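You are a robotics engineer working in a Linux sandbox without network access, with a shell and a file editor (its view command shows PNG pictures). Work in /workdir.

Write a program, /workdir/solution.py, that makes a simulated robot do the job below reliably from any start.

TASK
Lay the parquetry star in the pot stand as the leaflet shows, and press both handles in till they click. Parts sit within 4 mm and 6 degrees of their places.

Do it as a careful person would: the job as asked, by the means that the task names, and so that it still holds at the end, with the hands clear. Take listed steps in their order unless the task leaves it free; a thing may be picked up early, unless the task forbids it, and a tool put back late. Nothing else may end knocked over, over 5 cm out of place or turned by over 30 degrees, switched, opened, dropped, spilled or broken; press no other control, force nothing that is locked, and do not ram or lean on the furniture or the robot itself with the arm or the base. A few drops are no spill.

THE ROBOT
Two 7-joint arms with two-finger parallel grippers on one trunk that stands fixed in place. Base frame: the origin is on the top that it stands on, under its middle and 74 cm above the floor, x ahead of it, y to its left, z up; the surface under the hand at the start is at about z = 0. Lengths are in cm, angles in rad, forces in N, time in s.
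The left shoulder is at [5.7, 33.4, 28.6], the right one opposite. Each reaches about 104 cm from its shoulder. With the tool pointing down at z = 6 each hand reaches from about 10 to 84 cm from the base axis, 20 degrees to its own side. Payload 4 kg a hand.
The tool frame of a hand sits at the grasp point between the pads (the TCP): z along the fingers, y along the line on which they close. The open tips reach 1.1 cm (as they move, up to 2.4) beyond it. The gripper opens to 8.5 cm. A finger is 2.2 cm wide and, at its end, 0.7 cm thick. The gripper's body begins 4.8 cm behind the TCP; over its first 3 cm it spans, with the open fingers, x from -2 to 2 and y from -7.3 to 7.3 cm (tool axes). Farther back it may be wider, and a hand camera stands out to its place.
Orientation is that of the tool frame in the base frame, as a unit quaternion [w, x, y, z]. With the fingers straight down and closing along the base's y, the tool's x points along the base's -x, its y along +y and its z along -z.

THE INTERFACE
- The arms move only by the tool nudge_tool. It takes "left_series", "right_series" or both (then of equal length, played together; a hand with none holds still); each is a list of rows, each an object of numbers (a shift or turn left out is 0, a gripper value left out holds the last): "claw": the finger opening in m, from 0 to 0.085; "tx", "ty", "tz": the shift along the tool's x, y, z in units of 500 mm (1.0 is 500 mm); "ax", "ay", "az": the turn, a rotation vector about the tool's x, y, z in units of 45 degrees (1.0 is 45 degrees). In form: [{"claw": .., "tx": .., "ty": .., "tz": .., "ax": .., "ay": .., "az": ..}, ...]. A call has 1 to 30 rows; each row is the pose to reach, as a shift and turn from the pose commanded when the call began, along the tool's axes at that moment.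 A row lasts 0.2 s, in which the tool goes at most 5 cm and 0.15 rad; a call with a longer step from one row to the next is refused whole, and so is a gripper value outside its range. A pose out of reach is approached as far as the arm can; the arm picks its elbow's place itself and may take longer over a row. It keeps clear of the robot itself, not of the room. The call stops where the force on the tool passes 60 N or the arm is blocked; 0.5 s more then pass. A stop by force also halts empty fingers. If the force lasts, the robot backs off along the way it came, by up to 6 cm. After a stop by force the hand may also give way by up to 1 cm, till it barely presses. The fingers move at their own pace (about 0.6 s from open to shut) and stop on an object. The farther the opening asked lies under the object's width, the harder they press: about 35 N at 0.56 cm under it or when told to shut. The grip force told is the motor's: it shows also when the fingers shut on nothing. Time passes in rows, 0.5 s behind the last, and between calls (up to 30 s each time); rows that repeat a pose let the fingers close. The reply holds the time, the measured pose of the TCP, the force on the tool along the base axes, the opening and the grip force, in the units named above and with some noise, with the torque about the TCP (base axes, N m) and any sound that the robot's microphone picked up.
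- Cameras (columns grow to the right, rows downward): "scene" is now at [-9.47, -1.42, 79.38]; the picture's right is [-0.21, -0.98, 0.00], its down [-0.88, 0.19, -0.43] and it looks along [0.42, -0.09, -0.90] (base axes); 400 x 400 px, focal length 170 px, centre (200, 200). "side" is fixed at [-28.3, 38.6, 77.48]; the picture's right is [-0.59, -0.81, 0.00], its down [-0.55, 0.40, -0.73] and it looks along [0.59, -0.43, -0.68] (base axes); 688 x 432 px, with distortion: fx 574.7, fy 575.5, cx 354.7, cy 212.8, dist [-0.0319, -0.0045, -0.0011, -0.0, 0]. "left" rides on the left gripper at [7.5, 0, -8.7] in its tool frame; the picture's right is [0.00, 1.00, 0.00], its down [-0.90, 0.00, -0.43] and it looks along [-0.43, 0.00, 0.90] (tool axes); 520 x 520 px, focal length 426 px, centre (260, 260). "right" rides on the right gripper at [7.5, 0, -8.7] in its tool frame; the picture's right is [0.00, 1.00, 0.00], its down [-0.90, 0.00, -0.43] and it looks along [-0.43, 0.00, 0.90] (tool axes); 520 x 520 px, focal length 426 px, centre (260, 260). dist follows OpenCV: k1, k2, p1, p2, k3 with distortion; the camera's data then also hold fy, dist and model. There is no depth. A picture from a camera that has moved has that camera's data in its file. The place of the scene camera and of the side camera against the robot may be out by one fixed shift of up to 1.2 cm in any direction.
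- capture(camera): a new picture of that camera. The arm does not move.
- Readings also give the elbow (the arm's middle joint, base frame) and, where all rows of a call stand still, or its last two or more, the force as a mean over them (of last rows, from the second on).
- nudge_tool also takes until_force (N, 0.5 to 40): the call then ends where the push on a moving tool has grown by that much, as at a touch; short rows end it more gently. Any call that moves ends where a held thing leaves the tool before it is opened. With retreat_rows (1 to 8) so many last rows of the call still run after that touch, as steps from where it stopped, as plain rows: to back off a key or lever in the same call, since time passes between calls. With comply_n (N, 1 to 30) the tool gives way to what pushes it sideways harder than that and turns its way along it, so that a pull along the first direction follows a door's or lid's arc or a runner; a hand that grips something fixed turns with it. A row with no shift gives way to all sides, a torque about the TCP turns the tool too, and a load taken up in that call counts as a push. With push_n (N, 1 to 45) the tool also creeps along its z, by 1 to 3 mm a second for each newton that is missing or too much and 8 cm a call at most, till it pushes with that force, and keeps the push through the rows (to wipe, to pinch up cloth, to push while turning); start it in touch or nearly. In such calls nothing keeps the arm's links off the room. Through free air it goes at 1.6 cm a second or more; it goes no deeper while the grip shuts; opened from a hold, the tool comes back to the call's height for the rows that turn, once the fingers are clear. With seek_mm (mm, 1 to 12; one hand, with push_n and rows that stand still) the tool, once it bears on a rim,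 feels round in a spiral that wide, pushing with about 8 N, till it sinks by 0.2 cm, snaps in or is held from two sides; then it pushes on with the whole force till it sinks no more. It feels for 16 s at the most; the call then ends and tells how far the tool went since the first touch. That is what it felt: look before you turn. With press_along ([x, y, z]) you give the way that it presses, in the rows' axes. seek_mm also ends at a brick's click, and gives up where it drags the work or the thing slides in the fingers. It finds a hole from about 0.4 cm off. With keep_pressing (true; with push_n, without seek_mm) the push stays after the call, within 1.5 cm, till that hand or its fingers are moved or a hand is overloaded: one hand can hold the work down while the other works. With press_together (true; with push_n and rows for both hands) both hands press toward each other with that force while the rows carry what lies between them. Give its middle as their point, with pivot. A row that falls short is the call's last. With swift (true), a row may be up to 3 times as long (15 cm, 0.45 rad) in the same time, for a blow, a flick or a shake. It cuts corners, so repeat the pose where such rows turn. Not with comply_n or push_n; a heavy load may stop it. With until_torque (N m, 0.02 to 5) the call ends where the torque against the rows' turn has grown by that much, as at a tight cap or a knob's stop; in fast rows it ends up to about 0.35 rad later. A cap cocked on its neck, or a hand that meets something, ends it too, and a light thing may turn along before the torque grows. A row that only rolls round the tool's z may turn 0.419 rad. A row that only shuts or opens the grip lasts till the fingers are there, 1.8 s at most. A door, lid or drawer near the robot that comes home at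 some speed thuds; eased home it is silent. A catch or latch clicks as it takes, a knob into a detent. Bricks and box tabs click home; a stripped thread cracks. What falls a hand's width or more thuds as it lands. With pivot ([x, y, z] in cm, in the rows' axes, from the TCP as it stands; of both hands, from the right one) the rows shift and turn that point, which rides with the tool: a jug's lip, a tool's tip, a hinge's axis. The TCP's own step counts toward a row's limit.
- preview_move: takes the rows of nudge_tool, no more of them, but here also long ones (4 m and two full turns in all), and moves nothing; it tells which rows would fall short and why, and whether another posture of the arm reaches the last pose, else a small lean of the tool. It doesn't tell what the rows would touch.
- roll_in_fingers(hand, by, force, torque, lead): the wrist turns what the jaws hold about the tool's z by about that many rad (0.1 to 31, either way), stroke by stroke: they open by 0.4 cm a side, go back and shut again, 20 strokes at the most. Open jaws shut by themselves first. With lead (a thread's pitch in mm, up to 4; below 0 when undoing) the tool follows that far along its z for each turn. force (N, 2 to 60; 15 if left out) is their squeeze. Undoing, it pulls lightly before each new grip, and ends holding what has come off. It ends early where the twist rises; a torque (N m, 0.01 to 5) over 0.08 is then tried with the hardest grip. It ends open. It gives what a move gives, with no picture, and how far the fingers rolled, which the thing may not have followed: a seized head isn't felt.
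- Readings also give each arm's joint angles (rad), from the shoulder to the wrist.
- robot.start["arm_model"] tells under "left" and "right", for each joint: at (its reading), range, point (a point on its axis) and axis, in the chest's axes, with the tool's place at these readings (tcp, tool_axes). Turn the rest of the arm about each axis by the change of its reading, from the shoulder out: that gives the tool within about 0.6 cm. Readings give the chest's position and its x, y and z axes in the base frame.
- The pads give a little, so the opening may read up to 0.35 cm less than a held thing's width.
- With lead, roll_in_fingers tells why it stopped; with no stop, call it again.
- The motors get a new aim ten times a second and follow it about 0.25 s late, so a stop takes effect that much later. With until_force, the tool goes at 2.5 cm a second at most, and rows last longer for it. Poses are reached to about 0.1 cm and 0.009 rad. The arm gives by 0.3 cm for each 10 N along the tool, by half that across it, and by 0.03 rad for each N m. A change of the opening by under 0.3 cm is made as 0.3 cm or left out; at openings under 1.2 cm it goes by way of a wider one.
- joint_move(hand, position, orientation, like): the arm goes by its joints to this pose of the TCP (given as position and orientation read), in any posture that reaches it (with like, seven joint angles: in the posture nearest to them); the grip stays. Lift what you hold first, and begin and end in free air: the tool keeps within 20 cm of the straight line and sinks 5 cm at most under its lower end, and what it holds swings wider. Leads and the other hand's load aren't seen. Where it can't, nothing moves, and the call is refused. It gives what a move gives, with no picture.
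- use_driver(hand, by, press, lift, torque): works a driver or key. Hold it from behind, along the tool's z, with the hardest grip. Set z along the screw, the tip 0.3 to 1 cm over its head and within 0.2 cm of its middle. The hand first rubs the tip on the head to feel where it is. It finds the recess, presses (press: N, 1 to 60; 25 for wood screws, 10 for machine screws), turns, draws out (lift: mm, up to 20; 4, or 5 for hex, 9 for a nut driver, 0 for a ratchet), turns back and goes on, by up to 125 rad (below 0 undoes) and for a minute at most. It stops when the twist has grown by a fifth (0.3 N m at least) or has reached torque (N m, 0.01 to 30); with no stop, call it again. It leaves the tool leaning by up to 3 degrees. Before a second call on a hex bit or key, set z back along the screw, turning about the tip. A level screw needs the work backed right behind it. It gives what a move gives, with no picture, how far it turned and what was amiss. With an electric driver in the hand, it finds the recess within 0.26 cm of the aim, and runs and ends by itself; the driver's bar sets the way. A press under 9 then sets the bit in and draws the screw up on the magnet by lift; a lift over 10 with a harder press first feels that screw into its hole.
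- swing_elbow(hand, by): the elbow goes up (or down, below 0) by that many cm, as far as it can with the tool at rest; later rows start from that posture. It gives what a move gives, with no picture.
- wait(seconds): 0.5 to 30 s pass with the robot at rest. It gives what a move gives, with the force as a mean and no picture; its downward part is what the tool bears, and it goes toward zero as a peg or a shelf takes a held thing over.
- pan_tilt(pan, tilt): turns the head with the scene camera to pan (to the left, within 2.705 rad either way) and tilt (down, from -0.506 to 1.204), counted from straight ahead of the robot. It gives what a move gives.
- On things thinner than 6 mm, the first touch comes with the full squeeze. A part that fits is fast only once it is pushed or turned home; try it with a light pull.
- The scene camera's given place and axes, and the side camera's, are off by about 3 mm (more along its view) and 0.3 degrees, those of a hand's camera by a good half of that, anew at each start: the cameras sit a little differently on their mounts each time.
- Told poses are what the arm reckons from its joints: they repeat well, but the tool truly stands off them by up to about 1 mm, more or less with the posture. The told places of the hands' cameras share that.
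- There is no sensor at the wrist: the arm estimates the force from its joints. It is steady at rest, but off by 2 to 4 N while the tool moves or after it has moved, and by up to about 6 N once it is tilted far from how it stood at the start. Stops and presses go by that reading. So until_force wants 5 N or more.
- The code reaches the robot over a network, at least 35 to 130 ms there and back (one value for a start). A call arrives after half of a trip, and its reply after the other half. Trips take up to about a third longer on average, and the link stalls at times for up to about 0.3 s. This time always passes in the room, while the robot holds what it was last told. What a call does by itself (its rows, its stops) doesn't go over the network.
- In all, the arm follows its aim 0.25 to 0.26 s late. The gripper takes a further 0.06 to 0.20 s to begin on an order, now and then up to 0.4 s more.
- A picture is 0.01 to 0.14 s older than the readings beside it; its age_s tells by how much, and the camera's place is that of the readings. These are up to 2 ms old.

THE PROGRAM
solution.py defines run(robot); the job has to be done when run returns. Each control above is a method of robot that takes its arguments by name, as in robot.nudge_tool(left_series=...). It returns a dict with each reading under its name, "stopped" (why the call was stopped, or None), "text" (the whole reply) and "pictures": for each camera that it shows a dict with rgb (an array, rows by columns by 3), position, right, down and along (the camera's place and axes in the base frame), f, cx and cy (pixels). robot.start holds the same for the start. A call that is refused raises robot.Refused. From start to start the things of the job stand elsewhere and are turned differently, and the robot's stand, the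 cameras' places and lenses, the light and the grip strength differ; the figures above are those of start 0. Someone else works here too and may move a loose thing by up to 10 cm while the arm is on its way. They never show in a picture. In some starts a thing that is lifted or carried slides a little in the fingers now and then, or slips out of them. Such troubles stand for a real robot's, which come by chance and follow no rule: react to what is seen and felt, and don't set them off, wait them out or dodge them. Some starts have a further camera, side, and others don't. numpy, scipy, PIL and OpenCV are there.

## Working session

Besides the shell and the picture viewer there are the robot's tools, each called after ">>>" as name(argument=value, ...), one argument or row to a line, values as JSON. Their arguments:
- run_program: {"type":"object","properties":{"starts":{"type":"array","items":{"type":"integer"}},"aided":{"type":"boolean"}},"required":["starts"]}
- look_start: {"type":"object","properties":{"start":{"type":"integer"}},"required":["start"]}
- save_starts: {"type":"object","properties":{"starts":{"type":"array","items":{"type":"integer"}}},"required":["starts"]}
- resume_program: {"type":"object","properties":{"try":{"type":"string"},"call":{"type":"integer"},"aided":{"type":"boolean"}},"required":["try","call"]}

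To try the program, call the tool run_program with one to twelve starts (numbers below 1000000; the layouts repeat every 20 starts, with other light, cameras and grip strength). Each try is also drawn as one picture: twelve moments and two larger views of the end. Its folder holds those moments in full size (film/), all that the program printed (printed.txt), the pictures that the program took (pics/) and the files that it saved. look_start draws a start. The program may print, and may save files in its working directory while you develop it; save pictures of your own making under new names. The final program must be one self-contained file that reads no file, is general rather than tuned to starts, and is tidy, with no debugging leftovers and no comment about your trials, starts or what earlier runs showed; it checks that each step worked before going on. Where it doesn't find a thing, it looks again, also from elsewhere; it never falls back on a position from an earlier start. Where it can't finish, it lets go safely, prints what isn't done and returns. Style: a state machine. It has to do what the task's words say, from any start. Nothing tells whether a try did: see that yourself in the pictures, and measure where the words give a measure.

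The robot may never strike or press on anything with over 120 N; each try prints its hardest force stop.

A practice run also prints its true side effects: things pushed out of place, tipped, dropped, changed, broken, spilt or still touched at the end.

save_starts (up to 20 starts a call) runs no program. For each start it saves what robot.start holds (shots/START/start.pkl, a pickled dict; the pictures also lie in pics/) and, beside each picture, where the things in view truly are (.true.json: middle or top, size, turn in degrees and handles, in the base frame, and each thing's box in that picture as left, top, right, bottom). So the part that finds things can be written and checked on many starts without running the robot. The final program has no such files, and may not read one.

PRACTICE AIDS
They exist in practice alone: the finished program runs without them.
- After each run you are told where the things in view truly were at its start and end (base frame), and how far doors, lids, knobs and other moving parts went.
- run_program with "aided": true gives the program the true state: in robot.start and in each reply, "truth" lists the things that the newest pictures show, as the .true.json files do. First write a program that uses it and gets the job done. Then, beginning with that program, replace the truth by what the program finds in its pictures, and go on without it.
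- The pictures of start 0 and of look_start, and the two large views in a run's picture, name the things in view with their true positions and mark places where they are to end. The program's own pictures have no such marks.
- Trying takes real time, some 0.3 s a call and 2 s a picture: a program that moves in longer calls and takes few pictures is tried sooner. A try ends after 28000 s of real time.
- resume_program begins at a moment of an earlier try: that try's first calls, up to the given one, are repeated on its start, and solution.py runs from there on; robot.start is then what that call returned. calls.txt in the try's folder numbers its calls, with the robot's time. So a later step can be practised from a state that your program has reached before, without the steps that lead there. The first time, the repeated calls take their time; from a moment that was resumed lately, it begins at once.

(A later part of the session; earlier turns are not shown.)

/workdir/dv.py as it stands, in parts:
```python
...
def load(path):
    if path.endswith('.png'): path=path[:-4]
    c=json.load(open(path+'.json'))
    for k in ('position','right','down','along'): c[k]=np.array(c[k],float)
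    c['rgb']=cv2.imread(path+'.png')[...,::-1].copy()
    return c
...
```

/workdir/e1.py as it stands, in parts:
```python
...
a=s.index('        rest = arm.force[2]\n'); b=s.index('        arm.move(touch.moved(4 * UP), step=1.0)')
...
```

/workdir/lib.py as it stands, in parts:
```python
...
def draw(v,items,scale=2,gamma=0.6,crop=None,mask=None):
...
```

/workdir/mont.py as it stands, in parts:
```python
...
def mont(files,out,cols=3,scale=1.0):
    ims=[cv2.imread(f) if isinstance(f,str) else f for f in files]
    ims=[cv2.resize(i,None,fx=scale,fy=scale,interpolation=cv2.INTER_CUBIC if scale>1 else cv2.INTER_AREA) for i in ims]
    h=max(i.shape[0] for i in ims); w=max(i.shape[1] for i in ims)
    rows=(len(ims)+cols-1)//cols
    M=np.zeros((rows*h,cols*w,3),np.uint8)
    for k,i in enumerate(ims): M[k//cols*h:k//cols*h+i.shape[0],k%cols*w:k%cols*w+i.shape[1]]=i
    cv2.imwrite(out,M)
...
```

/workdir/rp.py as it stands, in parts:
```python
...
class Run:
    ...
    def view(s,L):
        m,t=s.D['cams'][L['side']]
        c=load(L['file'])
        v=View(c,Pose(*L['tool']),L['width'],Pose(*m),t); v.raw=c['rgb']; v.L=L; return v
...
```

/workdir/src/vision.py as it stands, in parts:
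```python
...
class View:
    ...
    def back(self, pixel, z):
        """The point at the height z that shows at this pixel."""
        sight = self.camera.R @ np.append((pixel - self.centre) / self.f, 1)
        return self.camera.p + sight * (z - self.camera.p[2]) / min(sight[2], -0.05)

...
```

```bash
cd /workdir && cat src/plan.py && cat rp.py && cat src/dbg.py
```

```text
# ---------------------------------------------------------------- choosing grips and places

class Grip:
    """A way to hold a part: the tool's pose in the part's frame, and the finger openings."""

    def __init__(self, tool, width, opening, cost=0.0, fits=True):
        self.tool, self.width, self.opening, self.cost = tool, width, opening, cost
        self.fits = fits


def tile_grips():
    """By the top of two opposite sides, so that the finger tips stay above the tiles already laid;
    or deeper, aslant or by two corners, only to move a tile that is hard to reach."""
    def deep(yaw, pitch, width, cost):
        tool = hand_down((abs(np.sin(rad(pitch))) - 0.95) * UP, rad(yaw), rad(pitch)).backed(finger_reach(width))
        return Grip(tool, width, width + 1.1, cost, fits=False)

    grips, reach = [], finger_reach(TILE_WIDTH)
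    for yaw in (30, -30, 150, -150):
        for slide, depth, opening, cost in ((0, 0.5, 4.7, 0), (0, 0.5, 4.1, 0.5), (0, 0.35, 4.3, 1.5),
                                            (0.7, 0.5, 4.1, 2), (-0.7, 0.5, 4.1, 2)):
            tool = hand_down(slide * heading(rad(yaw)) + (reach - depth) * UP, rad(yaw))
            grips.append(Grip(tool, TILE_WIDTH, opening, cost))
        grips += [deep(yaw, pitch, TILE_WIDTH, 0) for pitch in (-30, -18, 18, 30)]
    return grips + [deep(yaw, pitch, width, 2) for yaw, width in ((0, 4.0), (180, 4.0), (90, 6.65), (-90, 6.65))
                    for pitch in (0, -20, 20)]


def handle_grips():
    """By the bar's ends, which leaves the pegs in view to be fitted; or in other ways, only to move it."""
    grips = []
    for side in (0, np.pi):
        for slant in (52, 61, 70):
            R = hand_down([0, 0, 0], side, -rad(slant)).R
            tool = Pose(-R @ [0.5, 0, finger_reach(BAR_LENGTH) - 0.22], R)
            grips.append(Grip(tool, BAR_LENGTH, 8.3, abs(slant - 61) / 60))
        for slant, offset in itertools.product(rad([0, 35, 80, 95, 110, 125, 140]), (0.5, -0.5)):
            R = hand_down([0, 0, 0], side, -slant).R
            tool = Pose(-R @ [offset, 0, finger_reach(BAR_LENGTH) - 0.25], R)
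            grips.append(Grip(tool, BAR_LENGTH, 8.2, 1.6, fits=False))
        for slant, pitch, (depth, opening) in itertools.product(
                rad([0, 50, -50, 70, -70, 90, -90, 110, -110, 130, -130]), rad([0, -22, 22]), ((0.4, 2.8), (0.2, 2.2))):
            R = rot_y(slant) @ hand_down([0, 0, 0], side + np.pi / 2, pitch).R
            tool = Pose(-R[:, 2] * (finger_reach(BAR_WIDTH) - depth + 0.7 * abs(pitch)), R)
            grips.append(Grip(tool, BAR_WIDTH, opening, 2 - 4 * depth + 2 * abs(pitch), fits=False))
    return grips


TILE_GRIPS, HANDLE_GRIPS = tile_grips(), handle_grips()


class Task:
    """One part's trip: the arm, the grip, and its place in the stand or a spot to put it down."""

    def __init__(self, cost, arm, thing, grip, place=None, goal=None):
        self.cost, self.arm, self.thing, self.grip, self.place, self.goal = cost, arm, thing, grip, place, goal
        self.hold = self.taken = grip.tool.inverse()
        self.origin, self.swings = thing.pose, False

    def grasp(self):
        return self.thing.pose @ self.grip.tool

    def tool_for(self, pose):
        """The tool's pose that puts the held part at this pose."""
        return pose @ self.hold.inverse()


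class Shove:
    """A push with shut fingers, from one tool pose to another, that moves a part into the open."""

    def __init__(self, cost, arm, thing, start, end):
        self.cost, self.arm, self.thing, self.start, self.end = cost, arm, thing, start, end


class Planner:
    FAILURE_LIMIT = 9

    def __init__(self, scene, arms):
        self.scene, self.arms = scene, arms
        self.refused = set()
        self.busy, self.may_swing = None, False

    def strain(self, arm, tool):
        return max(arm.strain(tool), arm.strain(tool.moved(5 * UP)))

    def carries(self, task, tool):
        """Whether the part can be carried to this tool pose; a swing is high, and the last resort."""
        return self.may_swing or task.swings or task.arm.carries_low(task.grasp(), tool)

    def graspable(self, thing, grip, room):
        """Whether the hand has room to come in and shut."""
        tool = thing.pose @ grip.tool
        way_in = [tool.backed(d)(hand_points(grip.opening + 0.3)) for d in (0, 1, 3, 6)]
        return room.gap(tool(hand_points(grip.width)), 0.1) > 0 and room.gap(np.vstack(way_in), 0.1) > 0.06

    def grasps(self, thing, room, to_fit=False):
        """The tasks, without a goal yet, by which the part can be taken up; the best first."""
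        tasks = []
        for grip in HANDLE_GRIPS if thing.is_handle else TILE_GRIPS:
            tool = thing.pose @ grip.tool
            lean = np.pi - tool.tilt
            if lean < rad(75 if thing.is_handle and grip.fits else 42) and (grip.fits or not to_fit):
                cost = grip.cost + (0 if grip.fits else 2 * lean)
                tasks += [Task(cost + self.strain(arm, tool) + (arm is thing.failed_arm), arm, thing, grip)
                          for arm in self.arms if (arm, thing, grip) not in self.refused]
        return (task for task in sorted(tasks, key=lambda task: task.cost)
                if task.cost < np.inf and self.graspable(thing, task.grip, room))

    def fittings(self, task, places, room):
        """The ways in which the task's grip can bring its part to one of the places."""
        ways = []
        for place in places if task.grip.fits else ():
            for pose in (place.pose, place.pose @ HALF_TURN):
                goal = self.scene.stand @ pose
                tool = task.tool_for(goal.moved((0 if task.thing.is_handle else 0.8) * UP))
                strain = self.strain(task.arm, tool)
                if (strain < np.inf and (task.arm, place, round(tool.yaw)) not in self.refused
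                        and room.gap(tool(hand_points(task.grip.opening)), 0.2) > 0.1 and self.carries(task, tool)):
                    cost = task.cost + strain + 0.15 * abs(self.scene.sweep(task.thing.pose.p, goal.p)[1])
                    ways.append(Task(cost, task.arm, task.thing, task.grip, place, pose))
        return ways

    def direct(self, things, places):
        """The best task that brings one of the parts to one of the places; places with few ways go first."""
        ways = []
        for thing in things:
            room = self.scene.room(without=thing)
            for task in self.grasps(thing, room, to_fit=True):
                if any(way.thing is thing and way.arm is task.arm and way.cost < task.cost - 0.3 for way in ways):
                    continue
                task.cost += (3 * thing.failures + 0.01 * flat_distance(thing.pose.p, self.scene.stand.p)
                              + 0.4 * (task.arm is not self.busy))
                ways += self.fittings(task, places, room)
        arms = {place: len({way.arm for way in ways if way.place is place}) for place in places}
        return min(ways, key=lambda way: way.cost + 1.5 * arms[way.place], default=None)

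    def spots(self, near, room):
        """Free, level spots on the board or the table, the nearest first."""
        points = lattice((14, 46), (-48, 48), (0, 0), 2) + [0, self.scene.board.p[1], 0]
        patch = ring(np.vstack([polygon(4.7, 12), polygon(2.6, 6), polygon(0.5, 3)]), 0.0)[:, 0]
        tried = []
        for p in sorted(points, key=lambda p: flat_distance(p, near)):
            if any(flat_distance(p, other) < 3.5 for other in tried):
                continue
            levels = self.scene.level(p + patch)
            if np.ptp(levels) == 0 and levels[0] <= BOARD_TOP and room.gap(p + patch + (levels[0] + 0.8) * UP) > 0.7:
                tried.append(p)
                yield p + levels[0] * UP

    def rests(self, task, p, room):
        """The poses in which the task's part can be put down on the spot, each with its cost."""
        for yaw in rad(np.arange(0, 360, 45)):
            if task.thing.is_handle:
                poses = [Pose(p + 0.65 * UP, rot_z(yaw) @ rot_y(side * np.pi / 2)) for side in (-1, 1)]
                goal = min(poses, key=lambda pose: task.tool_for(pose).R[2, 2])
            else:
                goal = Pose(p + TILE_THICKNESS * UP, rot_z(yaw))
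            tool = task.tool_for(goal.moved(0.2 * UP))
            cost = self.strain(task.arm, tool)
            if (cost < 1.5 and room.gap(tool(hand_points(task.grip.width + 0.8)), 0.1) > 0.05
                    and self.carries(task, tool)):
                yield cost, goal

    def resting_poses(self, task):
        """The easiest pose on each of the nearest free spots."""
        room = self.scene.room(without=task.thing)
        for p in itertools.islice(self.spots(task.thing.pose.p, room), 0, 20, 4):
            yield from (goal for _, goal in sorted(self.rests(task, p, room), key=lambda pair: pair[0])[:1])

    def set_aside(self, task, places):
        """The task with a free spot for its goal, from which the part can then be brought to one of the places."""
        thing, room, ways = task.thing, self.scene.room(without=task.thing), []
        for count, p in enumerate(itertools.islice(self.spots(thing.pose.p, room), 30)):
            for cost, goal in self.rests(task, p, room):
                onward = [way.cost for first in self.grasps(Thing(thing.kind, goal), room, to_fit=True)
                          for way in self.fittings(first, places, room)] if places else []
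                if onward or not places:
                    ways.append((cost + min(onward, default=0) + 0.1 * count, goal))
            if ways and min(cost for cost, _ in ways) < 0.6 + 0.3 * count:
                break
        if not ways:
            return None
        return Task(task.cost, task.arm, thing, task.grip, goal=min(ways, key=lambda way: way[0])[1])

    def detour(self, things, places):
        """A task that moves one of the parts to where it can be taken better."""
        for thing in sorted(things, key=lambda thing: thing.failures):
            for task in itertools.islice(self.grasps(thing, self.scene.room(without=thing)), 5):
                aside = self.set_aside(task, places)
                if aside:
                    return aside
        return None

    def shove(self, thing):
        """The push that leaves the part most in the open, or None."""
        scene, room, fingers = self.scene, self.scene.room(without=thing), hand_points(0.0)
        points, middle = thing.pose(thing.points()), thing.pose(thing.middle)
        body = thing.pose(thing.middle + 0.85 * thing.body) + 0.15 * UP
        around = ring(polygon(4.8, 16), 0.0)[:, 0] + (points[:, 2].min() + 0.5) * UP
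        shoves = []
        for yaw, length, arm, (turned, half) in itertools.product(
                rad(np.arange(0, 360, 15)), (1.5, 3.0), self.arms, ((np.pi / 2, 0.7), (0, 1.1))):
            way = heading(yaw)
            along, across, _ = ((points - middle) @ rot_z(yaw)).T
            front = np.abs(across) < 1.2
            if not front.any() or room.gap(np.vstack([body + t * length * way for t in (0.3, 0.6, 1)]), 0.1) < 0:
                continue
            for z in np.arange(max(points[front, 2].max() - 1.0, 0.25), points[front, 2].max() - 0.3, 0.15):
                behind = along[front & (points[:, 2] > z)].min() - half
                p = middle * [1, 1, 0] + behind * way + (z + finger_reach(0)) * UP
                touch = min((hand_down(p, yaw + turned + side) for side in (0, np.pi)), key=arm.strain)
                start, end = touch.moved(-0.7 * way), touch.moved(length * way)
                stroke = np.vstack([pose(fingers) for pose in (start, touch, touch.moved(length / 2 * way), end)])
                if room.gap(stroke, 0.2) > 0.15:
                    target = (middle + length * way) * [1, 1, 0]
                    crowded = np.mean([room.gap((target + spot)[None], 0.1) < 0 for spot in around])
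                    cost = (4 * crowded + 2 * scene.level(target) / STAND_TOP - 3 * abs(way @ thing.pose.R[:, 2])
                            + 0.3 * max(arm.strain(start), arm.strain(end)) + half
                            + 0.02 * flat_distance(target, scene.board.p)
                            + 0.4 * max(0.0, scene.leaflet.inverse()(target)[0] + 7))
                    shoves.append(Shove(cost + 2 * ((arm, thing, "shove") in self.refused), arm, thing, start, end))
                    break
        return min((shove for shove in shoves if shove.cost < np.inf), key=lambda shove: shove.cost, default=None)

    def wanted(self):
        """The loose parts to deal with now: any that lie on the stand, else those of the step that is due."""
        scene = self.scene
        things = [thing for thing in scene.loose if thing.failures < self.FAILURE_LIMIT]
        return ([thing for thing in things if scene.over_stand(thing)]
                or [thing for thing in things if thing.kind == scene.open_places()[0].kind])

    def next_task(self):
        things, places = self.wanted(), self.scene.open_places()
        astray = any(self.scene.over_stand(thing) for thing in things)
        fitting = not astray or (len(things) == 1 and things[0].kind == places[0].kind)
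        for self.may_swing in (False, True):
            task = (fitting and self.direct(things, places)) or self.detour(things, [] if astray else places)
            if task:
                task.swings = self.may_swing
                break
        self.may_swing = False
        return task

    def make_room(self, thing):
        """A task that takes one of the part's neighbours away."""
        return self.detour([other for other in self.scene.loose
                            if other is not thing and flat_distance(thing.pose.p, other.pose.p) < 7], [])
from lib import *
class FakeArm:
    def __init__(s,y): s.shoulder=np.array([5.7,y,28.6])
class Run:
    def __init__(s,name):
        s.dir=glob.glob(f'/workdir/runs/{name}*')[0]; s.D=pickle.load(open(s.dir+'/looks.pkl','rb')); s.looks=s.D['looks']
        F=sorted((f for f in glob.glob(s.dir+'/pics/*.png') if ('left' in f or 'right' in f) and '/000_' not in f),key=lambda f:int(os.path.basename(f).split('_')[0]))
        assert len(F)==len(s.looks),(len(F),len(s.looks))
        for f,L in zip(F,s.looks): L['file']=f
    def view(s,L):
        m,t=s.D['cams'][L['side']]
        c=load(L['file'])
        v=View(c,Pose(*L['tool']),L['width'],Pose(*m),t); v.raw=c['rgb']; v.L=L; return v
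    def at(s,n): return [L for L in s.looks if L['n']==n][0]
    def scene(s,L):
        S=Scene([FakeArm(33.4),FakeArm(-33.4)]); S.board=Pose(*s.D['board']); S.leaflet=Pose(*s.D['leaflet']); S.stand=L['stand'] and Pose(*L['stand'])
        for p,f in zip(S.places,L['filled']): p.filled=f
        return S
class FakeRobot:
    def __init__(s,n=16): s.start=pickle.load(open(f'/workdir/shots/{n}/start.pkl','rb')); s.start.setdefault('stopped',None)
def arms(n=16):
    r=FakeRobot(n); return [Arm(r,h) for h in ('left','right')]
def outline(t,v):
    eye=t.pose.inverse()(v.camera.p)
    return t.pose(silhouette(HANDLE,eye) if t.is_handle else tile_edges(eye))
def show(R,looks,P,r=200,scale=1.6,rescan=True):
    V=[R.view(L) for L in looks]; S=R.scene(looks[-1])
    if rescan: S.scan(V); print([(t.kind,t.pose.p,round(np.degrees(t.pose.tilt))) for t in S.loose])
    return [draw(v,[(outline(t,v),(0,255,0)) for t in S.loose],scale=scale,crop=(np.array(P,float),r)) for v in V]
def rng(R,a,b): return [L for L in R.looks if a<=L['n']<=b]


import pickle, time, traceback
np.set_printoptions(precision=2, suppress=True, linewidth=200)
LOG, LOOKS, PERCH = [], [], False
class Spy:
    def __init__(s, r): s.r = r; s.start = r.start; s.Refused = r.Refused; s.n = 0; s.truth = []; s.t = 0; s.events = []
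    def __getattr__(s, n):
        def f(**k):
            s.n += 1
            try: d = getattr(s.r, n)(**k)
            except s.Refused as e:
                LOG.append(f'    [{s.n}] {n} REFUSED {str(e)[:160]}'); raise
            T = d.get('truth')
            if T is not None: s.truth = T.get('things', []) if isinstance(T, dict) else T
            s.t = d.get('time_s', s.t)
            if n == 'preview_move':
                if 'short' in d['text']: LOG.append(f'    [{s.n}] preview {d["text"][:260]!r}')
            elif n == 'joint_move': LOG.append(f'    [{s.n}] joint_move {d.get("stopped")} dq {np.abs(np.array(d[k["hand"] + "_joint angles"]) - k["like"]).max():.2f}')
            elif d.get('stopped') or d.get('heard'): LOG.append(f'    [{s.n}] {n} stopped={d.get("stopped")} heard={d.get("heard")} F={d.get("left_force")} {d.get("right_force")}')
            return d
        return f
def terr(spy, kind, pose):
    P = pose([0, 0, -1.7 if kind == 'handle' else -.65]); T = [t for t in spy.truth if kind in t['name']]
    if not T: return ''
    t = min(T, key=lambda t: flat_distance(P, t['centre']))
    yaw = np.degrees(pose.yaw if kind != 'handle' else np.arctan2(pose.R[1, 1], pose.R[0, 1]) + np.pi / 2)
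    return f"err {P - t['centre']} yaw {wrap(yaw - t['yaw'], 180):.1f} tilt {np.degrees(pose.tilt):.1f}/{t['tilt']}"
def run(robot):
    spy = Spy(robot); job = Job(spy); cur = ['']; t0 = time.time()
    for arm in job.arms:
        def look(arm=arm, old=arm.look):
            v = old(); LOOKS.append(dict(n=spy.n, side=arm.side, tool=(arm.pose.p, arm.pose.R), width=arm.width, state=cur[0], truth=spy.truth, cam=np.array(v.picture['position']),
                kind=job.task and job.task.thing.kind, pose=job.task and (job.task.thing.pose.p, job.task.thing.pose.R), hold=job.task and (job.task.hold.p, job.task.hold.R),
                stand=job.scene.stand and (job.scene.stand.p, job.scene.stand.R), filled=[p.filled for p in job.scene.places], place=job.task and job.task.place and job.scene.places.index(job.task.place),
                taken=job.task and (job.task.taken.p, job.task.taken.R), cplace=job.place and job.scene.places.index(job.place))); return v
        arm.look = look
        def settle(reply, goal, arm=arm, old=arm.settle):
            ok = old(reply, goal)
            if not ok and not arm.stopped and cur[0] != 'press': LOG.append(f'    [{spy.n}] short {arm.side} {arm.pose.p - goal.p} {np.linalg.norm(rotvec(arm.pose.R @ goal.R.T)):.3f} q {arm.joints}')
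            return ok
        arm.settle = settle
    names = [n for n in 'retract correct survey choose approach refuse search pick lost carry align put_aside lay withdraw check insert press review inspect regain_stand nudge feel relocate shove slide drag'.split() if hasattr(job, n)]
    for n in names:
        def st(n=n, old=getattr(job, n)):
            cur[0] = n; c0 = time.process_time(); k = len(LOG); n0 = spy.n
            try: nxt = old()
            except Exception as e:
                if not isinstance(e, spy.Refused): LOG.append(traceback.format_exc()); print('EXC', LOG[-1][-300:])
                raise
            t = job.task; info = ''
            if n == 'survey': info = ' '.join(f'{k}:{sum(x.kind == k for x in job.scene.loose)}' for k in ORDER)
            elif n == 'choose' and t and nxt.__name__ == 'approach': info = f'{t.thing.kind} {t.thing.pose.p} {t.arm.side} w{t.grip.width}/{t.grip.opening} cost {t.cost:.1f} -> {job.scene.places.index(t.place) if t.place else t.goal.p} {"SWING" * t.swings}'
            elif n in ('search', 'shove', 'drag'): info = ' '.join(f'{x.kind} {x.pose.p} {terr(spy, x.kind, x.pose)}' for x in job.scene.loose if flat_distance(x.pose.p, job.thing.pose.p) < 6)
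            elif n in ('approach', 'align'): info = terr(spy, t.thing.kind, t.thing.pose)
            if n in ('align', 'lay', 'insert'): d = t.hold @ t.grip.tool; info += f' hold {t.hold.p - t.grip.tool.inverse().p} {np.degrees(rotvec(d.R))} stand {job.scene.stand.p} {np.degrees(job.scene.stand.yaw):.1f}'
            if n in ('check', 'feel'): info = terr(spy, job.place.kind, job.scene.stand @ job.place.pose)
            if n == 'check' and job.place.seen: o = (job.scene.stand @ job.place.pose).inverse() @ job.place.seen; info += f' off {o.p} {np.degrees(o.yaw):.1f}'
            if n == 'inspect': info = ''.join('.ftD'[int(p.filled) + int(p.true) + int(p.home)] for p in job.scene.places) + str([(x.kind, x.pose.p) for x in job.scene.loose if job.scene.over_stand(x)])
            LOG.insert(k, f'{n0:4d} {spy.t:5.0f}s {n}>{nxt.__name__} {info} cpu {time.process_time() - c0:.1f}')
            return nxt
        st.__name__ = n; setattr(job, n, st)
    def lowest_way(arm, way, points, lowest, old=job.lowest_way):
        w = old(arm, way, points, lowest)
        if cur[0] == 'carry': LOG.append(f'    way n={len(way)} ' + (f'z {max(p.p[2] for p in w):.1f}' if w else 'NONE')) if not w or max(p.p[2] for p in w) > 11 else None
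        return w
    job.lowest_way = lowest_way
    if PERCH:
        old_lay = job.lay; rng = np.random.default_rng(int(robot.start['left_position'][0] * 100))
        def lay():
            t = job.task
            if t.thing.kind == 'red' and not t.thing.failures:
                o = unit(t.goal.p * [1, 1, 0]); t.goal = t.goal.moved(rng.uniform(.1, .45) * o + rng.uniform(-.2, .2) * np.cross(UP, o))
            return old_lay()
        job.lay = lay
    job.STEP_LIMIT = 260
    try: job.run()
    except Exception: LOG.append(traceback.format_exc()); print(LOG[-1][-700:])
    open('log.txt', 'w').write('\n'.join(LOG) + '\n')
    S = job.scene; pk = lambda p: p and (p.p, p.R)
    pickle.dump(dict(looks=LOOKS, cams={a.side: (pk(a.mount), a.tint) for a in job.arms}, board=pk(S.board), leaflet=pk(S.leaflet)), open('looks.pkl', 'wb'))
    from collections import Counter
    print(f'{spy.t:.0f}s sim {time.time() - t0:.0f}s real', {k: v for k, v in Counter(l.split()[2].split('>')[0] for l in LOG if l[:4].strip().isdigit()).items() if k not in ('choose', 'carry', 'align', 'check')})
```

```bash
cd /workdir && cat runs/044_start726/log.txt | cut -c1-230 | tail -32; head -8 runs/044_start726/log.txt | cut -c1-200; python - <<'E'
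from rp import *
R=Run('044_start726')
L=[l for l in R.looks if l['state']=='survey']
print([ (l['n'],l['side']) for l in L])
ims=[draw(R.view(l),[]) for l in L[:4]]
mont(ims,'v/a.png',2)
print(R.D['board'],R.D['leaflet'])
E
```

```text
 223   359s lay>check  hold [ 0.04  0.05 -0.01] [-0.07  0.78 -0.37] stand [ 26.99 -14.97   2.55] 0.0 cpu 0.2
 231   365s check>choose  off [-0.15 -0.17  0.19] -0.4 cpu 0.2
 237   365s choose>feel  cpu 0.0
 237   374s feel>choose  cpu 0.0
 242   374s choose>approach black [18.19  1.49  2.2 ] left w3.55/4.7 cost 0.4 -> 3  cpu 1.1
 242   383s approach>pick  cpu 1.3
 248   390s pick>carry  cpu 0.0
 253   394s carry>align  cpu 0.0
 255   394s align>lay  hold [ 0.04 -0.05  0.11] [ 0.72 -3.22 -0.44] stand [ 27.09 -15.08   2.5 ] 0.1 cpu 0.1
 256   400s lay>check  hold [ 0.04 -0.07  0.1 ] [ 0.82 -3.51 -0.35] stand [ 27.08 -15.12   2.55] 0.1 cpu 0.2
 262   406s check>choose  off [-0.19 -0.13  0.2 ] -0.2 cpu 0.2
 268   406s choose>feel  cpu 0.0
 268   414s feel>choose  cpu 0.0
 273   414s choose>approach black [ 35.6  -38.56   2.19] right w3.55/4.7 cost 0.8 -> 4  cpu 0.4
 273   436s approach>pick  cpu 2.4
 284   446s pick>search  cpu 0.0
    [289] short right [0.06 0.02 0.39] 0.009 q [-0.38  0.53 -0.22  2.31  0.32  0.34  0.28]
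    [291] short right [-0.07  0.02 -0.37] 0.004 q [-0.43  0.42 -0.3   2.27  0.26  0.48  0.33]
 291   460s search>choose black [ 35.76 -38.66   2.29]  cpu 3.9
 301   460s choose>approach black [15.23 68.03  1.3 ] left w3.55/4.7 cost 1.6 -> 4  cpu 0.7
 301   472s approach>refuse  cpu 0.1
    [306] nudge_tool stopped=stopped in row 6 (left hand): the force on the tool passed its limit at 60 N (the readings are from after the stop); the commanded pose is now the measured one heard=None F=[0.9, -4.6, 1.4] [1.8, -0.4,
 306   472s refuse>choose  cpu 0.0
 306   472s choose>approach black [11.04 68.01  1.3 ] left w3.55/4.7 cost 1.2 -> 4  cpu 0.8
 306   476s approach>refuse  cpu 0.1
    [307] short left [-0.08 -0.25  0.03] 0.039 q [-0.18 -0.03  1.02  1.97  0.07  1.2   0.68]
    [309] nudge_tool stopped=stopped in row 5 (left hand): the force on the tool passed its limit at 62 N (the readings are from after the stop); the commanded pose is now the measured one heard=None F=[2.3, -4.3, 2.8] [1.7, -0.5,
 309   476s refuse>choose  cpu 0.0
 309   476s choose>approach black [11.04 68.01  1.3 ] left w3.55/4.7 cost 3.1 -> 4  cpu 0.8
 309   480s approach>refuse  cpu 0.1
    [312] nudge_tool stopped=stopped in row 7 (left hand): the force on the tool passed its limit at 63 N (the readings are from after the stop); the commanded pose is now the measured one heard=None F=[1.1, -3.0, 1.5] [1.7, -0.7,
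    [315] short left [-0.25  0.1   0.01] 0.035 q [-0.06 -0.16  1.09  1.88  0.12  1.35  0.6 ]
   0     3s retract>survey  cpu 0.0
   2    60s survey>choose cream:3 black:5 red:6 handle:2 cpu 33.5
  38    60s choose>approach cream [38.23  2.04  2.21] right w3.55/4.7 cost 0.3 -> 1  cpu 1.2
  38   100s approach>pick  cpu 3.0
  46   109s pick>search  cpu 0.0
  52   127s search>choose cream [38.3   1.94  2.29]  cpu 4.9
  65   127s choose>approach cream [31.38 27.61  1.28] right w3.55/4.7 cost 0.6 -> 1  cpu 1.3
  65   143s approach>pick  cpu 2.7
[(10, 'left'), (13, 'left'), (16, 'left'), (19, 'left'), (26, 'right'), (30, 'right'), (34, 'right'), (38, 'right')]
(array([ 27.07, -15.04,   0.9 ]), array([[ 1., -0.,  0.],
       [ 0.,  1.,  0.],
       [ 0.,  0.,  1.]])) (array([ 44.79, -14.79,   0.  ]), array([[ 1.,  0.,  0.],
       [-0.,  1.,  0.],
       [ 0.,  0.,  1.]]))
```

View /workdir/v/a.png

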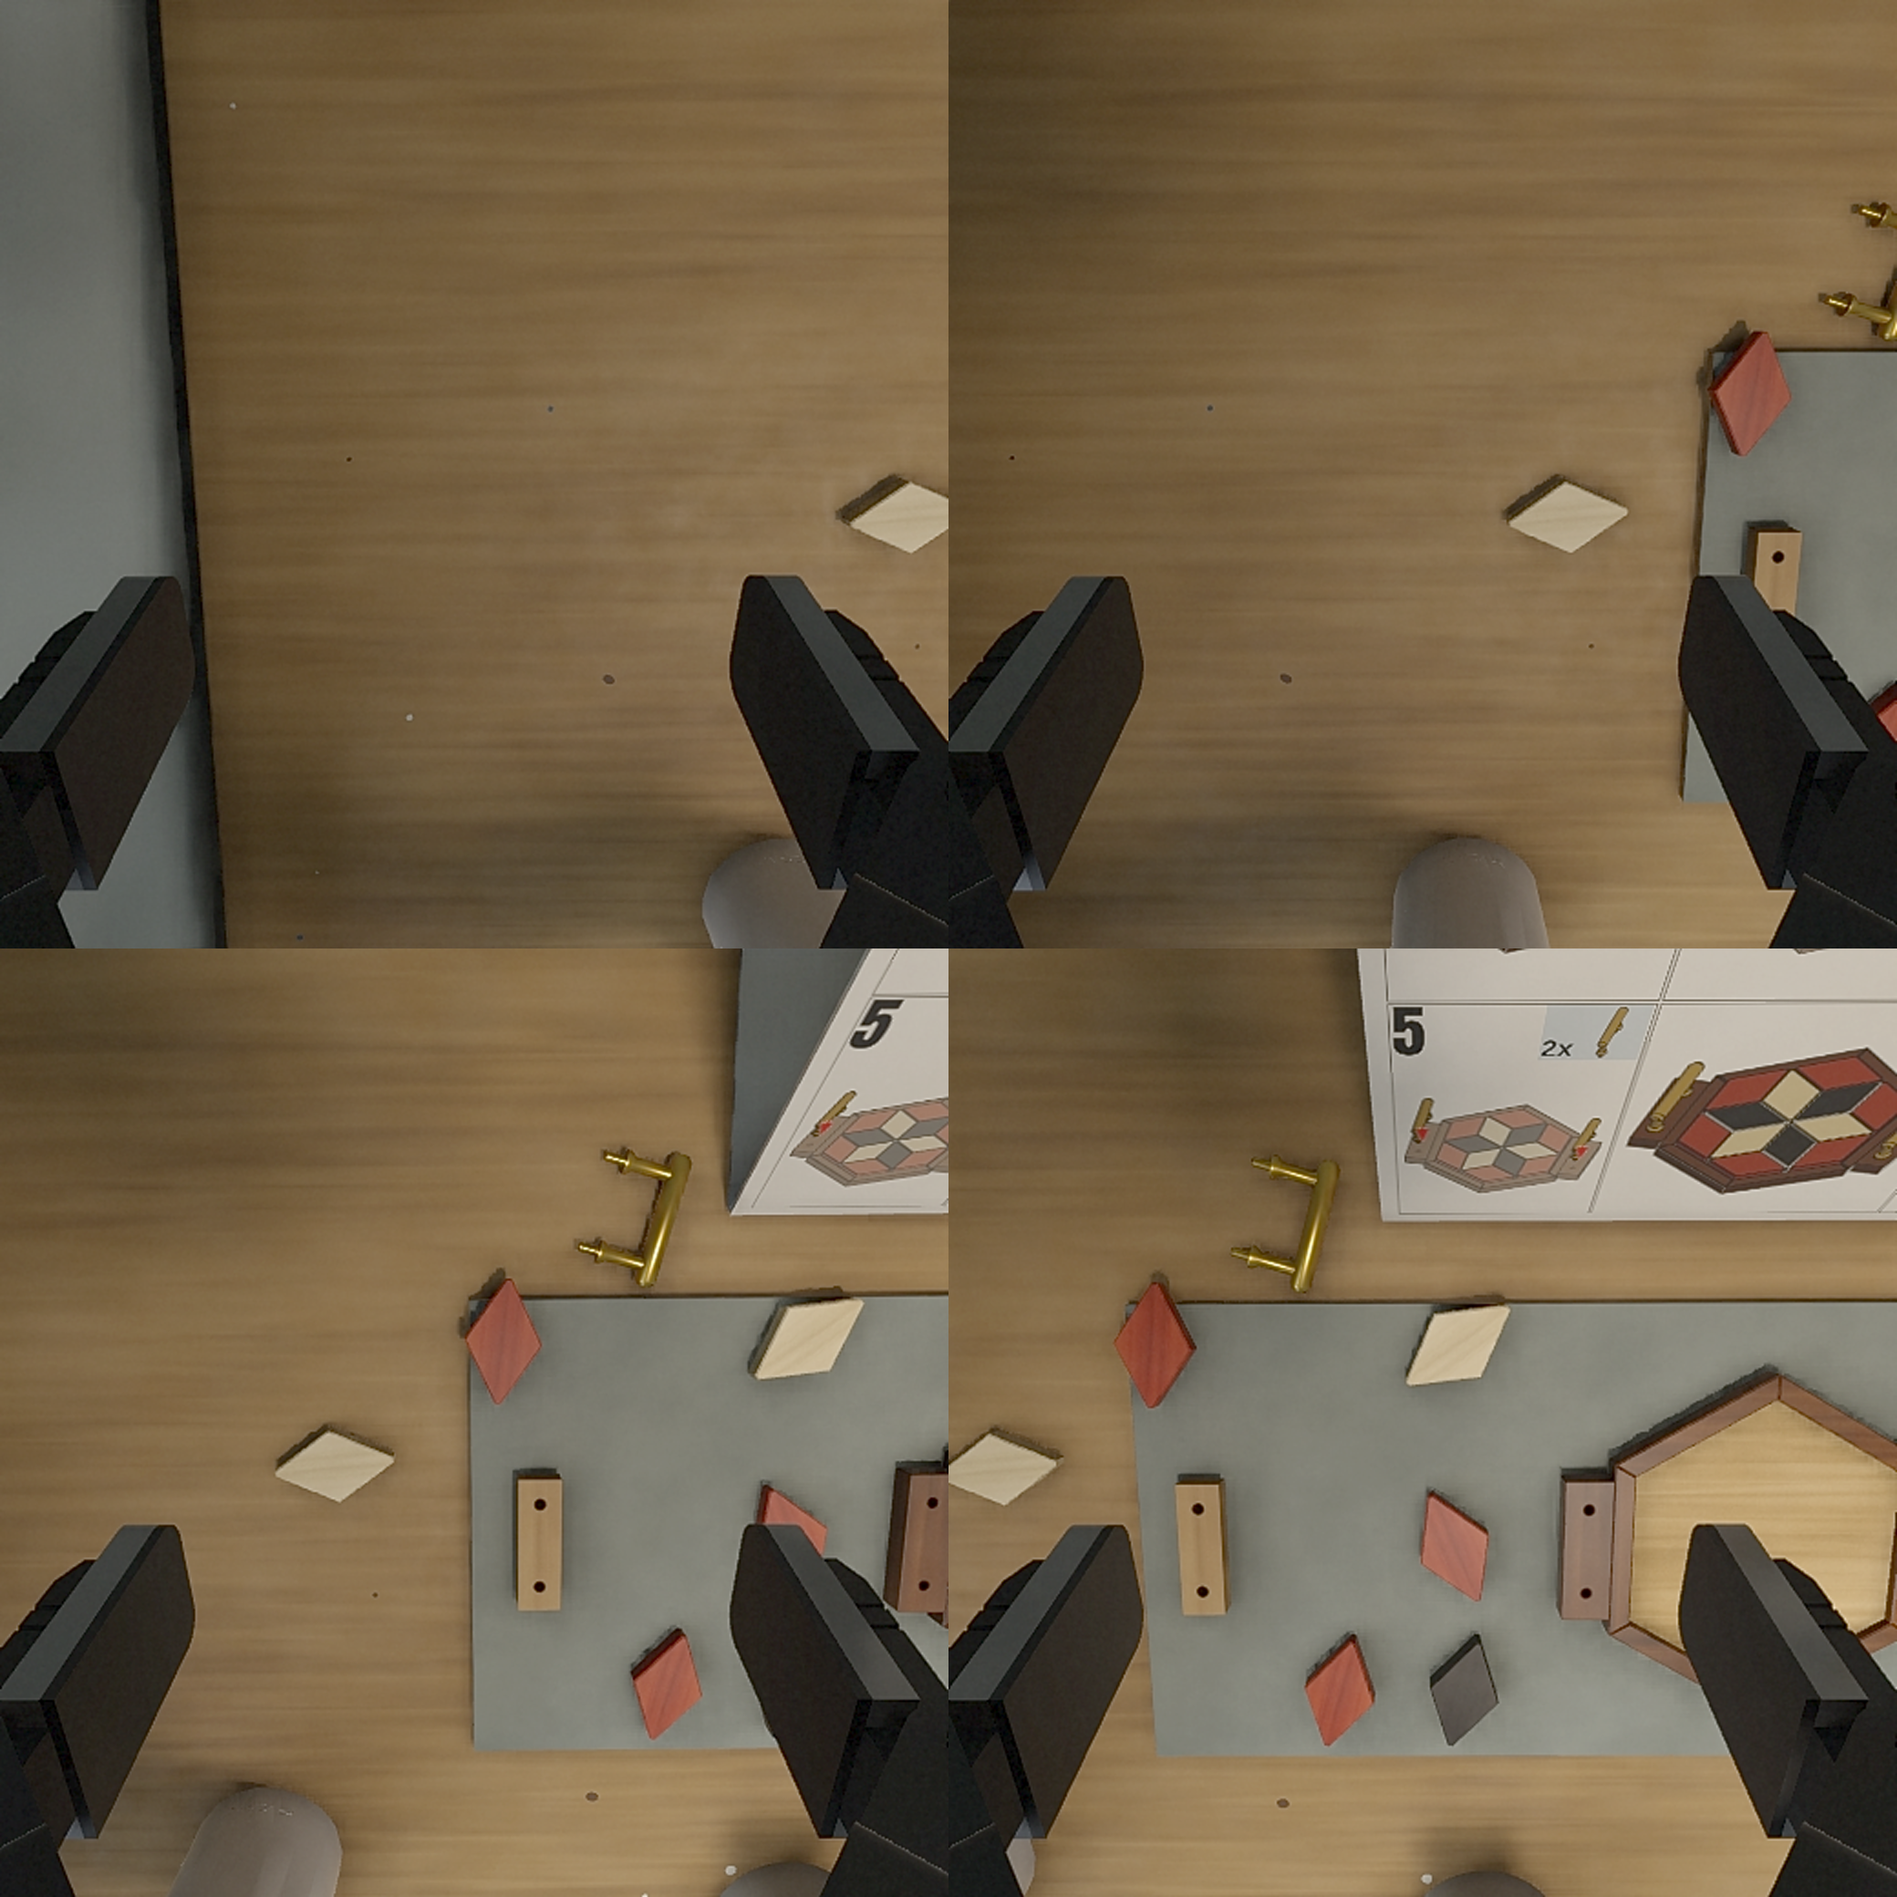

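```bash
cd /workdir && python - <<'E'
from rp import *
import json
R=Run('044_start726')
L=[l for l in R.looks if l['state']=='survey']
v=R.view(L[0])
for px in ((163/966*520,10/966*520),(200/966*520,520/966*520),(232/966*520,960/966*520),(150/966*520,10/966*520)):
    print(v.back(np.array(px),0.0))
for n in range(20):
    fs=glob.glob(f'shots/{n}/pics/*.true.json')+glob.glob(f'shots/{n}/*.true.json')
    T={}
    for f in fs:
        d=json.load(open(f))
        for t in (d['things'] if isinstance(d,dict) else d): T[t['name']]=t
    if n==0: print([(k,t['centre']) for k,t in T.items()])
    b=[t for k,t in T.items() if 'board' in k or 'mat' in k or 'tray' in k]
    P=np.array([t['centre'] for k,t in T.items() if 'tile' in k or 'handle' in k])
    st=pickle.load(open(f'shots/{n}/start.pkl','rb'))
    print(n,[t['centre'] for t in b],len(P),P.min(0),P.max(0), st['left_position'], st['right_position'])
E
```

```text
[57.75 67.91  0.  ]
[31.51 67.82  0.  ]
[ 3.07 67.72  0.  ]
[57.76 68.56  0.  ]
[('cream diamond', [40.8, 11.5, 1.6]), ('black diamond', [42.0, -31.0, 1.6]), ('red diamond', [32.0, -29.3, 1.6]), ('bar handle', [29.3, -47.8, 0.6]), ('parquetry leaflet', [60.4, -0.9, 13.3]), ('pot stand', [32.0, -5.0, 1.8])]
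0 [] 1 [ 29.3 -47.8   0.6] [ 29.3 -47.8   0.6] [40.07, 22.53, 30.19] [45.05, -9.41, 31.05]
1 [] 1 [ 29.  -42.1   1.2] [ 29.  -42.1   1.2] [54.42, 40.87, 25.84] [45.37, -7.4, 30.03]
2 [] 1 [ 26.8 -41.2   1.3] [ 26.8 -41.2   1.3] [49.19, 23.16, 24.94] [36.68, -8.44, 35.73]
3 [] 1 [ 30.6 -45.2   0.6] [ 30.6 -45.2   0.6] [42.47, 17.57, 28.3] [43.39, -15.17, 35.62]
4 [] 1 [ 32.  -47.5   1.1] [ 32.  -47.5   1.1] [42.59, 17.28, 31.02] [48.43, -24.66, 27.83]
5 [] 1 [ 38.5 -36.4   1.2] [ 38.5 -36.4   1.2] [44.28, 31.45, 25.41] [45.13, -8.65, 26.87]
6 [] 1 [ 29.7 -52.7   0.9] [ 29.7 -52.7   0.9] [44.86, 9.82, 25.02] [50.87, -29.76, 26.55]
7 [] 1 [ 39.3 -44.5   1.7] [ 39.3 -44.5   1.7] [43.16, 16.08, 28.54] [40.89, -21.07, 32.52]
8 [] 1 [ 34.1 -41.3   1. ] [ 34.1 -41.3   1. ] [42.48, 17.5, 33.26] [43.1, -15.98, 33.43]
9 [[32.0, 5.0, 1.2]] 1 [ 28.3 -29.7   1.6] [ 28.3 -29.7   1.6] [42.77, 49.55, 24.79] [37.53, -2.81, 28.75]
10 [] 1 [ 33.9 -45.2   1.3] [ 33.9 -45.2   1.3] [36.66, 8.34, 32.51] [45.67, -29.44, 28.23]
11 [] 1 [ 39.3 -35.9   1.5] [ 39.3 -35.9   1.5] [40.52, 21.72, 34.02] [42.63, -17.32, 34.61]
12 [] 1 [ 36.5 -36.8   1.5] [ 36.5 -36.8   1.5] [40.04, 22.56, 32.08] [36.0, -10.87, 35.66]
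13 [] 1 [ 22.8 -46.3   1.2] [ 22.8 -46.3   1.2] [36.76, 7.86, 33.92] [46.68, -27.95, 30.71]
14 [] 1 [ 23.1 -46.1   1. ] [ 23.1 -46.1   1. ] [43.74, 14.1, 25.05] [42.75, -16.95, 30.19]
15 [] 1 [ 40.  -45.5   1.1] [ 40.  -45.5   1.1] [42.93, 16.5, 28.43] [39.73, -22.98, 32.77]
16 [[32.0, 0.0, 1.2]] 1 [ 37.9 -44.1   0.6] [ 37.9 -44.1   0.6] [42.25, 39.47, 28.99] [37.58, -1.94, 35.24]
17 [] 1 [ 31.5 -36.3   0.9] [ 31.5 -36.3   0.9] [46.73, 44.9, 27.07] [45.39, -7.15, 25.11]
18 [] 1 [ 34.3 -41.7   1.5] [ 34.3 -41.7   1.5] [35.54, 12.31, 35.67] [47.99, -25.5, 29.21]
19 [] 1 [ 47.  -40.7   0.6] [ 47.  -40.7   0.6] [44.32, 31.45, 28.89] [44.93, -9.74, 27.39]
```

```bash
cd /workdir && cat src/geom.py && sed -n 1,120p src/parts.py
```

```text
"""Lays the parquetry star in the pot stand and presses both handles in.

The hand cameras survey the table, and models of the parts are fitted to the edges in their pictures. In the
leaflet's order (cream, black, red, handles) each part is looked at closely, taken, measured in the fingers
and brought to its place. Each tile is then checked by sight and by touch, and each handle by its click.
A part that has been moved or has slipped is looked for again. The states are the methods of `Job`.
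"""

import contextlib
import copy
import functools
import itertools

import cv2
import numpy as np
from scipy import ndimage
from scipy.spatial import ConvexHull
from scipy.spatial.transform import Rotation

# ---------------------------------------------------------------- geometry (cm, rad)

UP = np.array([0.0, 0.0, 1.0])
TOOL_DOWN = np.diag([-1.0, 1.0, -1.0])
rad = np.radians


def turn(vector):
    return Rotation.from_rotvec(vector).as_matrix()


def rot_x(angle):
    c, s = np.cos(angle), np.sin(angle)
    return np.array([[1, 0, 0], [0, c, -s], [0, s, c]])


def rot_y(angle):
    c, s = np.cos(angle), np.sin(angle)
    return np.array([[c, 0, s], [0, 1, 0], [-s, 0, c]])


def rot_z(angle):
    c, s = np.cos(angle), np.sin(angle)
    return np.array([[c, -s, 0], [s, c, 0], [0, 0, 1]])


def rotvec(matrix):
    return Rotation.from_matrix(matrix).as_rotvec()


def wrap(angle, period=2 * np.pi):
    return (angle + period / 2) % period - period / 2


def unit(v):
    return v / (np.linalg.norm(v, axis=-1, keepdims=True) + 1e-12)


def heading(angle):
    return np.array([np.cos(angle), np.sin(angle), 0.0])


def swing(a, b):
    """Rotation vector of the shortest turn that takes the direction a to b."""
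    axis = np.cross(a, b)
    return unit(axis) * np.arctan2(np.linalg.norm(axis), a @ b)


def flat_distance(a, b):
    return float(np.hypot(a[0] - b[0], a[1] - b[1]))


class Pose:
    """A place p and the axes R (columns) of a frame."""

    def __init__(self, p, R=np.eye(3)):
        self.p = np.array(p, float)
        self.R = np.array(R, float)

    def __matmul__(self, other):
        return Pose(self.p + self.R @ other.p, self.R @ other.R)

    def __call__(self, points):
        return np.asarray(points, float) @ self.R.T + self.p

    def inverse(self):
        return Pose(-self.R.T @ self.p, self.R.T)

    def moved(self, shift):
        return Pose(self.p + shift, self.R)

    def backed(self, distance):
        return self.moved(-distance * self.R[:, 2])

    @property
    def yaw(self):
        return float(np.arctan2(self.R[1, 0], self.R[0, 0]))

    @property
    def tilt(self):
        return float(np.arccos(np.clip(self.R[2, 2], -1, 1)))


def hand_down(p, yaw, pitch=0.0):
    """Tool pose with the camera on the side `yaw`; a positive pitch lowers the camera's side."""
    return Pose(p, rot_z(yaw + np.pi) @ TOOL_DOWN @ rot_y(-pitch))


# ---------------------------------------------------------------- the things of the job

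def rectangle(x0, x1, y0, y1):
    return np.array([(x0, y0), (x1, y0), (x1, y1), (x0, y1)], float)


def polygon(radius, corners):
    return np.array([radius * heading(2 * np.pi * k / corners)[:2] for k in range(corners)])


def prism(outline, bottom, top=0.0):
    return np.vstack([ring(outline, z)[:, 0] for z in (bottom, top)])


def rod(*rings):
    """Points on circles about the z axis, each given by its height and radius."""
    return np.vstack([ring(polygon(radius, 14), z)[:, 0] for z, radius in rings])


TABLE = Grid((4, -76), (70, 78), 0.4)
BOARD, BOARD_TOP = rectangle(-13.5, 13.5, -35, 35), 0.9
HOLDERS, HOLDER_TOP = [rectangle(-4, 4, y - 1.25, y + 1.25) for y in (-31.2, 31.2)], 2.3
LEAFLET = np.array([(x, y, z) for x, z in ((0, 0), (19.3, 0), (19.3, 26.5)) for y in (-21, 21)])

STAND_TOP, STAND_DEPTH, STAND_HEIGHT = 2.6, 0.68, 1.7
RIM_INSIDE, RIM_OUTSIDE = polygon(8.44, 6), polygon(9.78, 6)
TABS = [s * rectangle(-3.98, 3.98, 8.47, 11.15) for s in (1, -1)]
HOLE_LINE, PEG_SPACING = 9.81, 4.8

TILE, TILE_WIDTH, TILE_THICKNESS = polygon(1, 4) * [3.52, 2.03], 3.55, 1.3
TILE_BODY, TILE_FLIP = [prism(TILE, -TILE_THICKNESS)], Pose(-TILE_THICKNESS * UP, rot_x(np.pi))

BAR_LENGTH, BAR_WIDTH, COLLAR, PEG_END = 7.0, 1.2, 2.9, 4.0
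HANDLE = [rod((-3.5, 0.33), (-3.23, 0.6), (3.23, 0.6), (3.5, 0.33)) @ rot_x(np.pi / 2)]
HANDLE += [piece + (0, side * PEG_SPACING / 2, 0) for side in (-1, 1) for piece in (
    rod((0, 0.37), (-COLLAR, 0.37)), rod((-2.42, 0.37), (-2.68, 0.65), (-COLLAR, 0.65)),
    rod((-COLLAR, 0.23), (0.08 - PEG_END, 0.23), (-PEG_END, 0.15)))]


def finger_edges(width):
    tip, edges = finger_reach(width), []
    for s in (-1, 1):
        inner, rubber, outer = s * (width / 2 + np.array([0, 0.142, 0.654]))
        edges += [[(1.1, outer, tip - 3.5), (1.1, outer, tip - 0.45)],
                  [(1.1, rubber, tip - 3.5), (1.1, rubber, tip - 0.45)],
                  [(1.1, rubber + 0.06 * s, tip - 3.75), (1.1, outer - 0.04 * s, tip - 3.75)],
                  [(-1.1, inner, tip - 3.55), (-1.1, inner, tip - 0.6)],
                  [(0.6, inner, tip), (-0.5, inner, tip)]]
    return np.array(edges)


def camera_mount(views):
    """How a hand camera sits off its told place, from the fingers in the mean of its pictures."""
    view = copy.copy(views[0])
    view.rgb, view.free = np.mean([v.rgb for v in views], axis=0), view.whole
    told = Pose(view.camera.p, view.tool.R)
    edges = (told.inverse() @ view.tool)(finger_edges(view.width))
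    fit = fit_model(told, [view], lambda eye: edges, [0.17] * 3 + [0.002] * 3, told.R, (20, 6, 3))
    return view.tool.inverse() @ told @ fit.pose.inverse() @ view.tool, fit.match


def board_tint(views):
    """A camera's colour for the grey board, which is the cooler of the two colours near the robot."""
    tops = [TABLE.from_above(view, BOARD_TOP) for view in views]
    log = np.log(np.vstack([rgb[seen & (TABLE.xy[..., 0] < 40)] for rgb, seen in tops]) + 4)
    warm = np.clip((log[:, 0] - log[:, 2] + 1) * 80, 0, 255).astype(np.uint8)
    cool = warm < np.median(warm[warm >= np.percentile(warm, 50)]) - 30
    return np.median(log[cool], axis=0)


def warmth(tones):
    """1 on wood, 0 on the grey board and on paper."""
    return np.clip((tones[..., 1] + tones[..., 2] - 0.15) / 0.25, 0, 1)


def find_board(views):
    score, yaw = TABLE.search(TABLE.mosaic(views, BOARD_TOP, lambda t: 0.5 - warmth(t)), [BOARD],
                              BOARD + 2 * np.sign(BOARD), rad(np.arange(-20, 21, 2)))
    for guess in TABLE.peaks(score, yaw, BOARD_TOP, 0.3, 30)[:1]:
        fit = fit_model(guess, views, lambda eye: ring(BOARD, 0.0), [0.5, 0.5, 0, 0, 0, 0.02])
        if fit.match > 0.6:
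            return fit.pose
    return None


def find_leaflet(views, board):
    """The middle of the leaflet's lower edge, with x pointing to its back."""
    paper = TABLE.mosaic(views, 0.0, lambda t: (t[..., 0] > -0.3) * (1 - warmth(t)))
    paper[TABLE.cover(board(ring(BOARD + 0.5 * np.sign(BOARD), 0.0)[:, 0]))] = 0
    score, yaw = TABLE.search(paper, [rectangle(0, 2.4, -21, 21)], rectangle(-2.4, 2.4, -24, 24),
                              board.yaw + rad(np.arange(-30, 31, 1.5)))
    edges = LEAFLET[[(0, 1), (0, 4), (1, 5)],]
    for guess in TABLE.peaks(score, yaw, 0.0, 0.35, 30)[:1]:
        return fit_model(guess, views, lambda eye: edges, [0.4, 0.7, 0, 0, 0, 0.02]).pose
    return None


def stand_edges(eye):
    outer = prism_edges(RIM_OUTSIDE, -STAND_HEIGHT, 0.03, eye)
    edges = [trimmed(outer[np.abs(outer[:, 0, 1] - outer[:, 1, 1]) > 1], 0.3),
             trimmed(prism_edges(RIM_INSIDE[::-1], -STAND_DEPTH, 0.03, eye), 0.3)]
    for tab in TABS:
        sides = prism_edges(tab, -STAND_HEIGHT, 0.03, eye)
        edges.append(trimmed(sides[np.abs(sides[:, :, 1]).mean(axis=1) > 9], 0.15))
    edges += [ring(polygon(0.32, 6) + (x * PEG_SPACING / 2, y * HOLE_LINE), 0.0) for x in (-1, 1) for y in (-1, 1)]
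    return np.vstack(edges)


def fit_stand(guess, views, hiding=(), slack=0.25):
    sigma = [slack, slack, 0.08, 0.002, 0.002, slack / 8]
    fit = fit_model(Pose([*guess.p[:2], STAND_TOP], guess.R), views, stand_edges, sigma,
                    reaches=(8 + 40 * slack, 6, 4), hiding=hiding)
    x, y, z = fit.pose.p
    fit.pose = Pose([x, y, np.clip(z, STAND_TOP - 0.1, STAND_TOP + 0.1)], rot_z(fit.pose.yaw))
    return fit


def find_stand(views, yaw=0.0):
```

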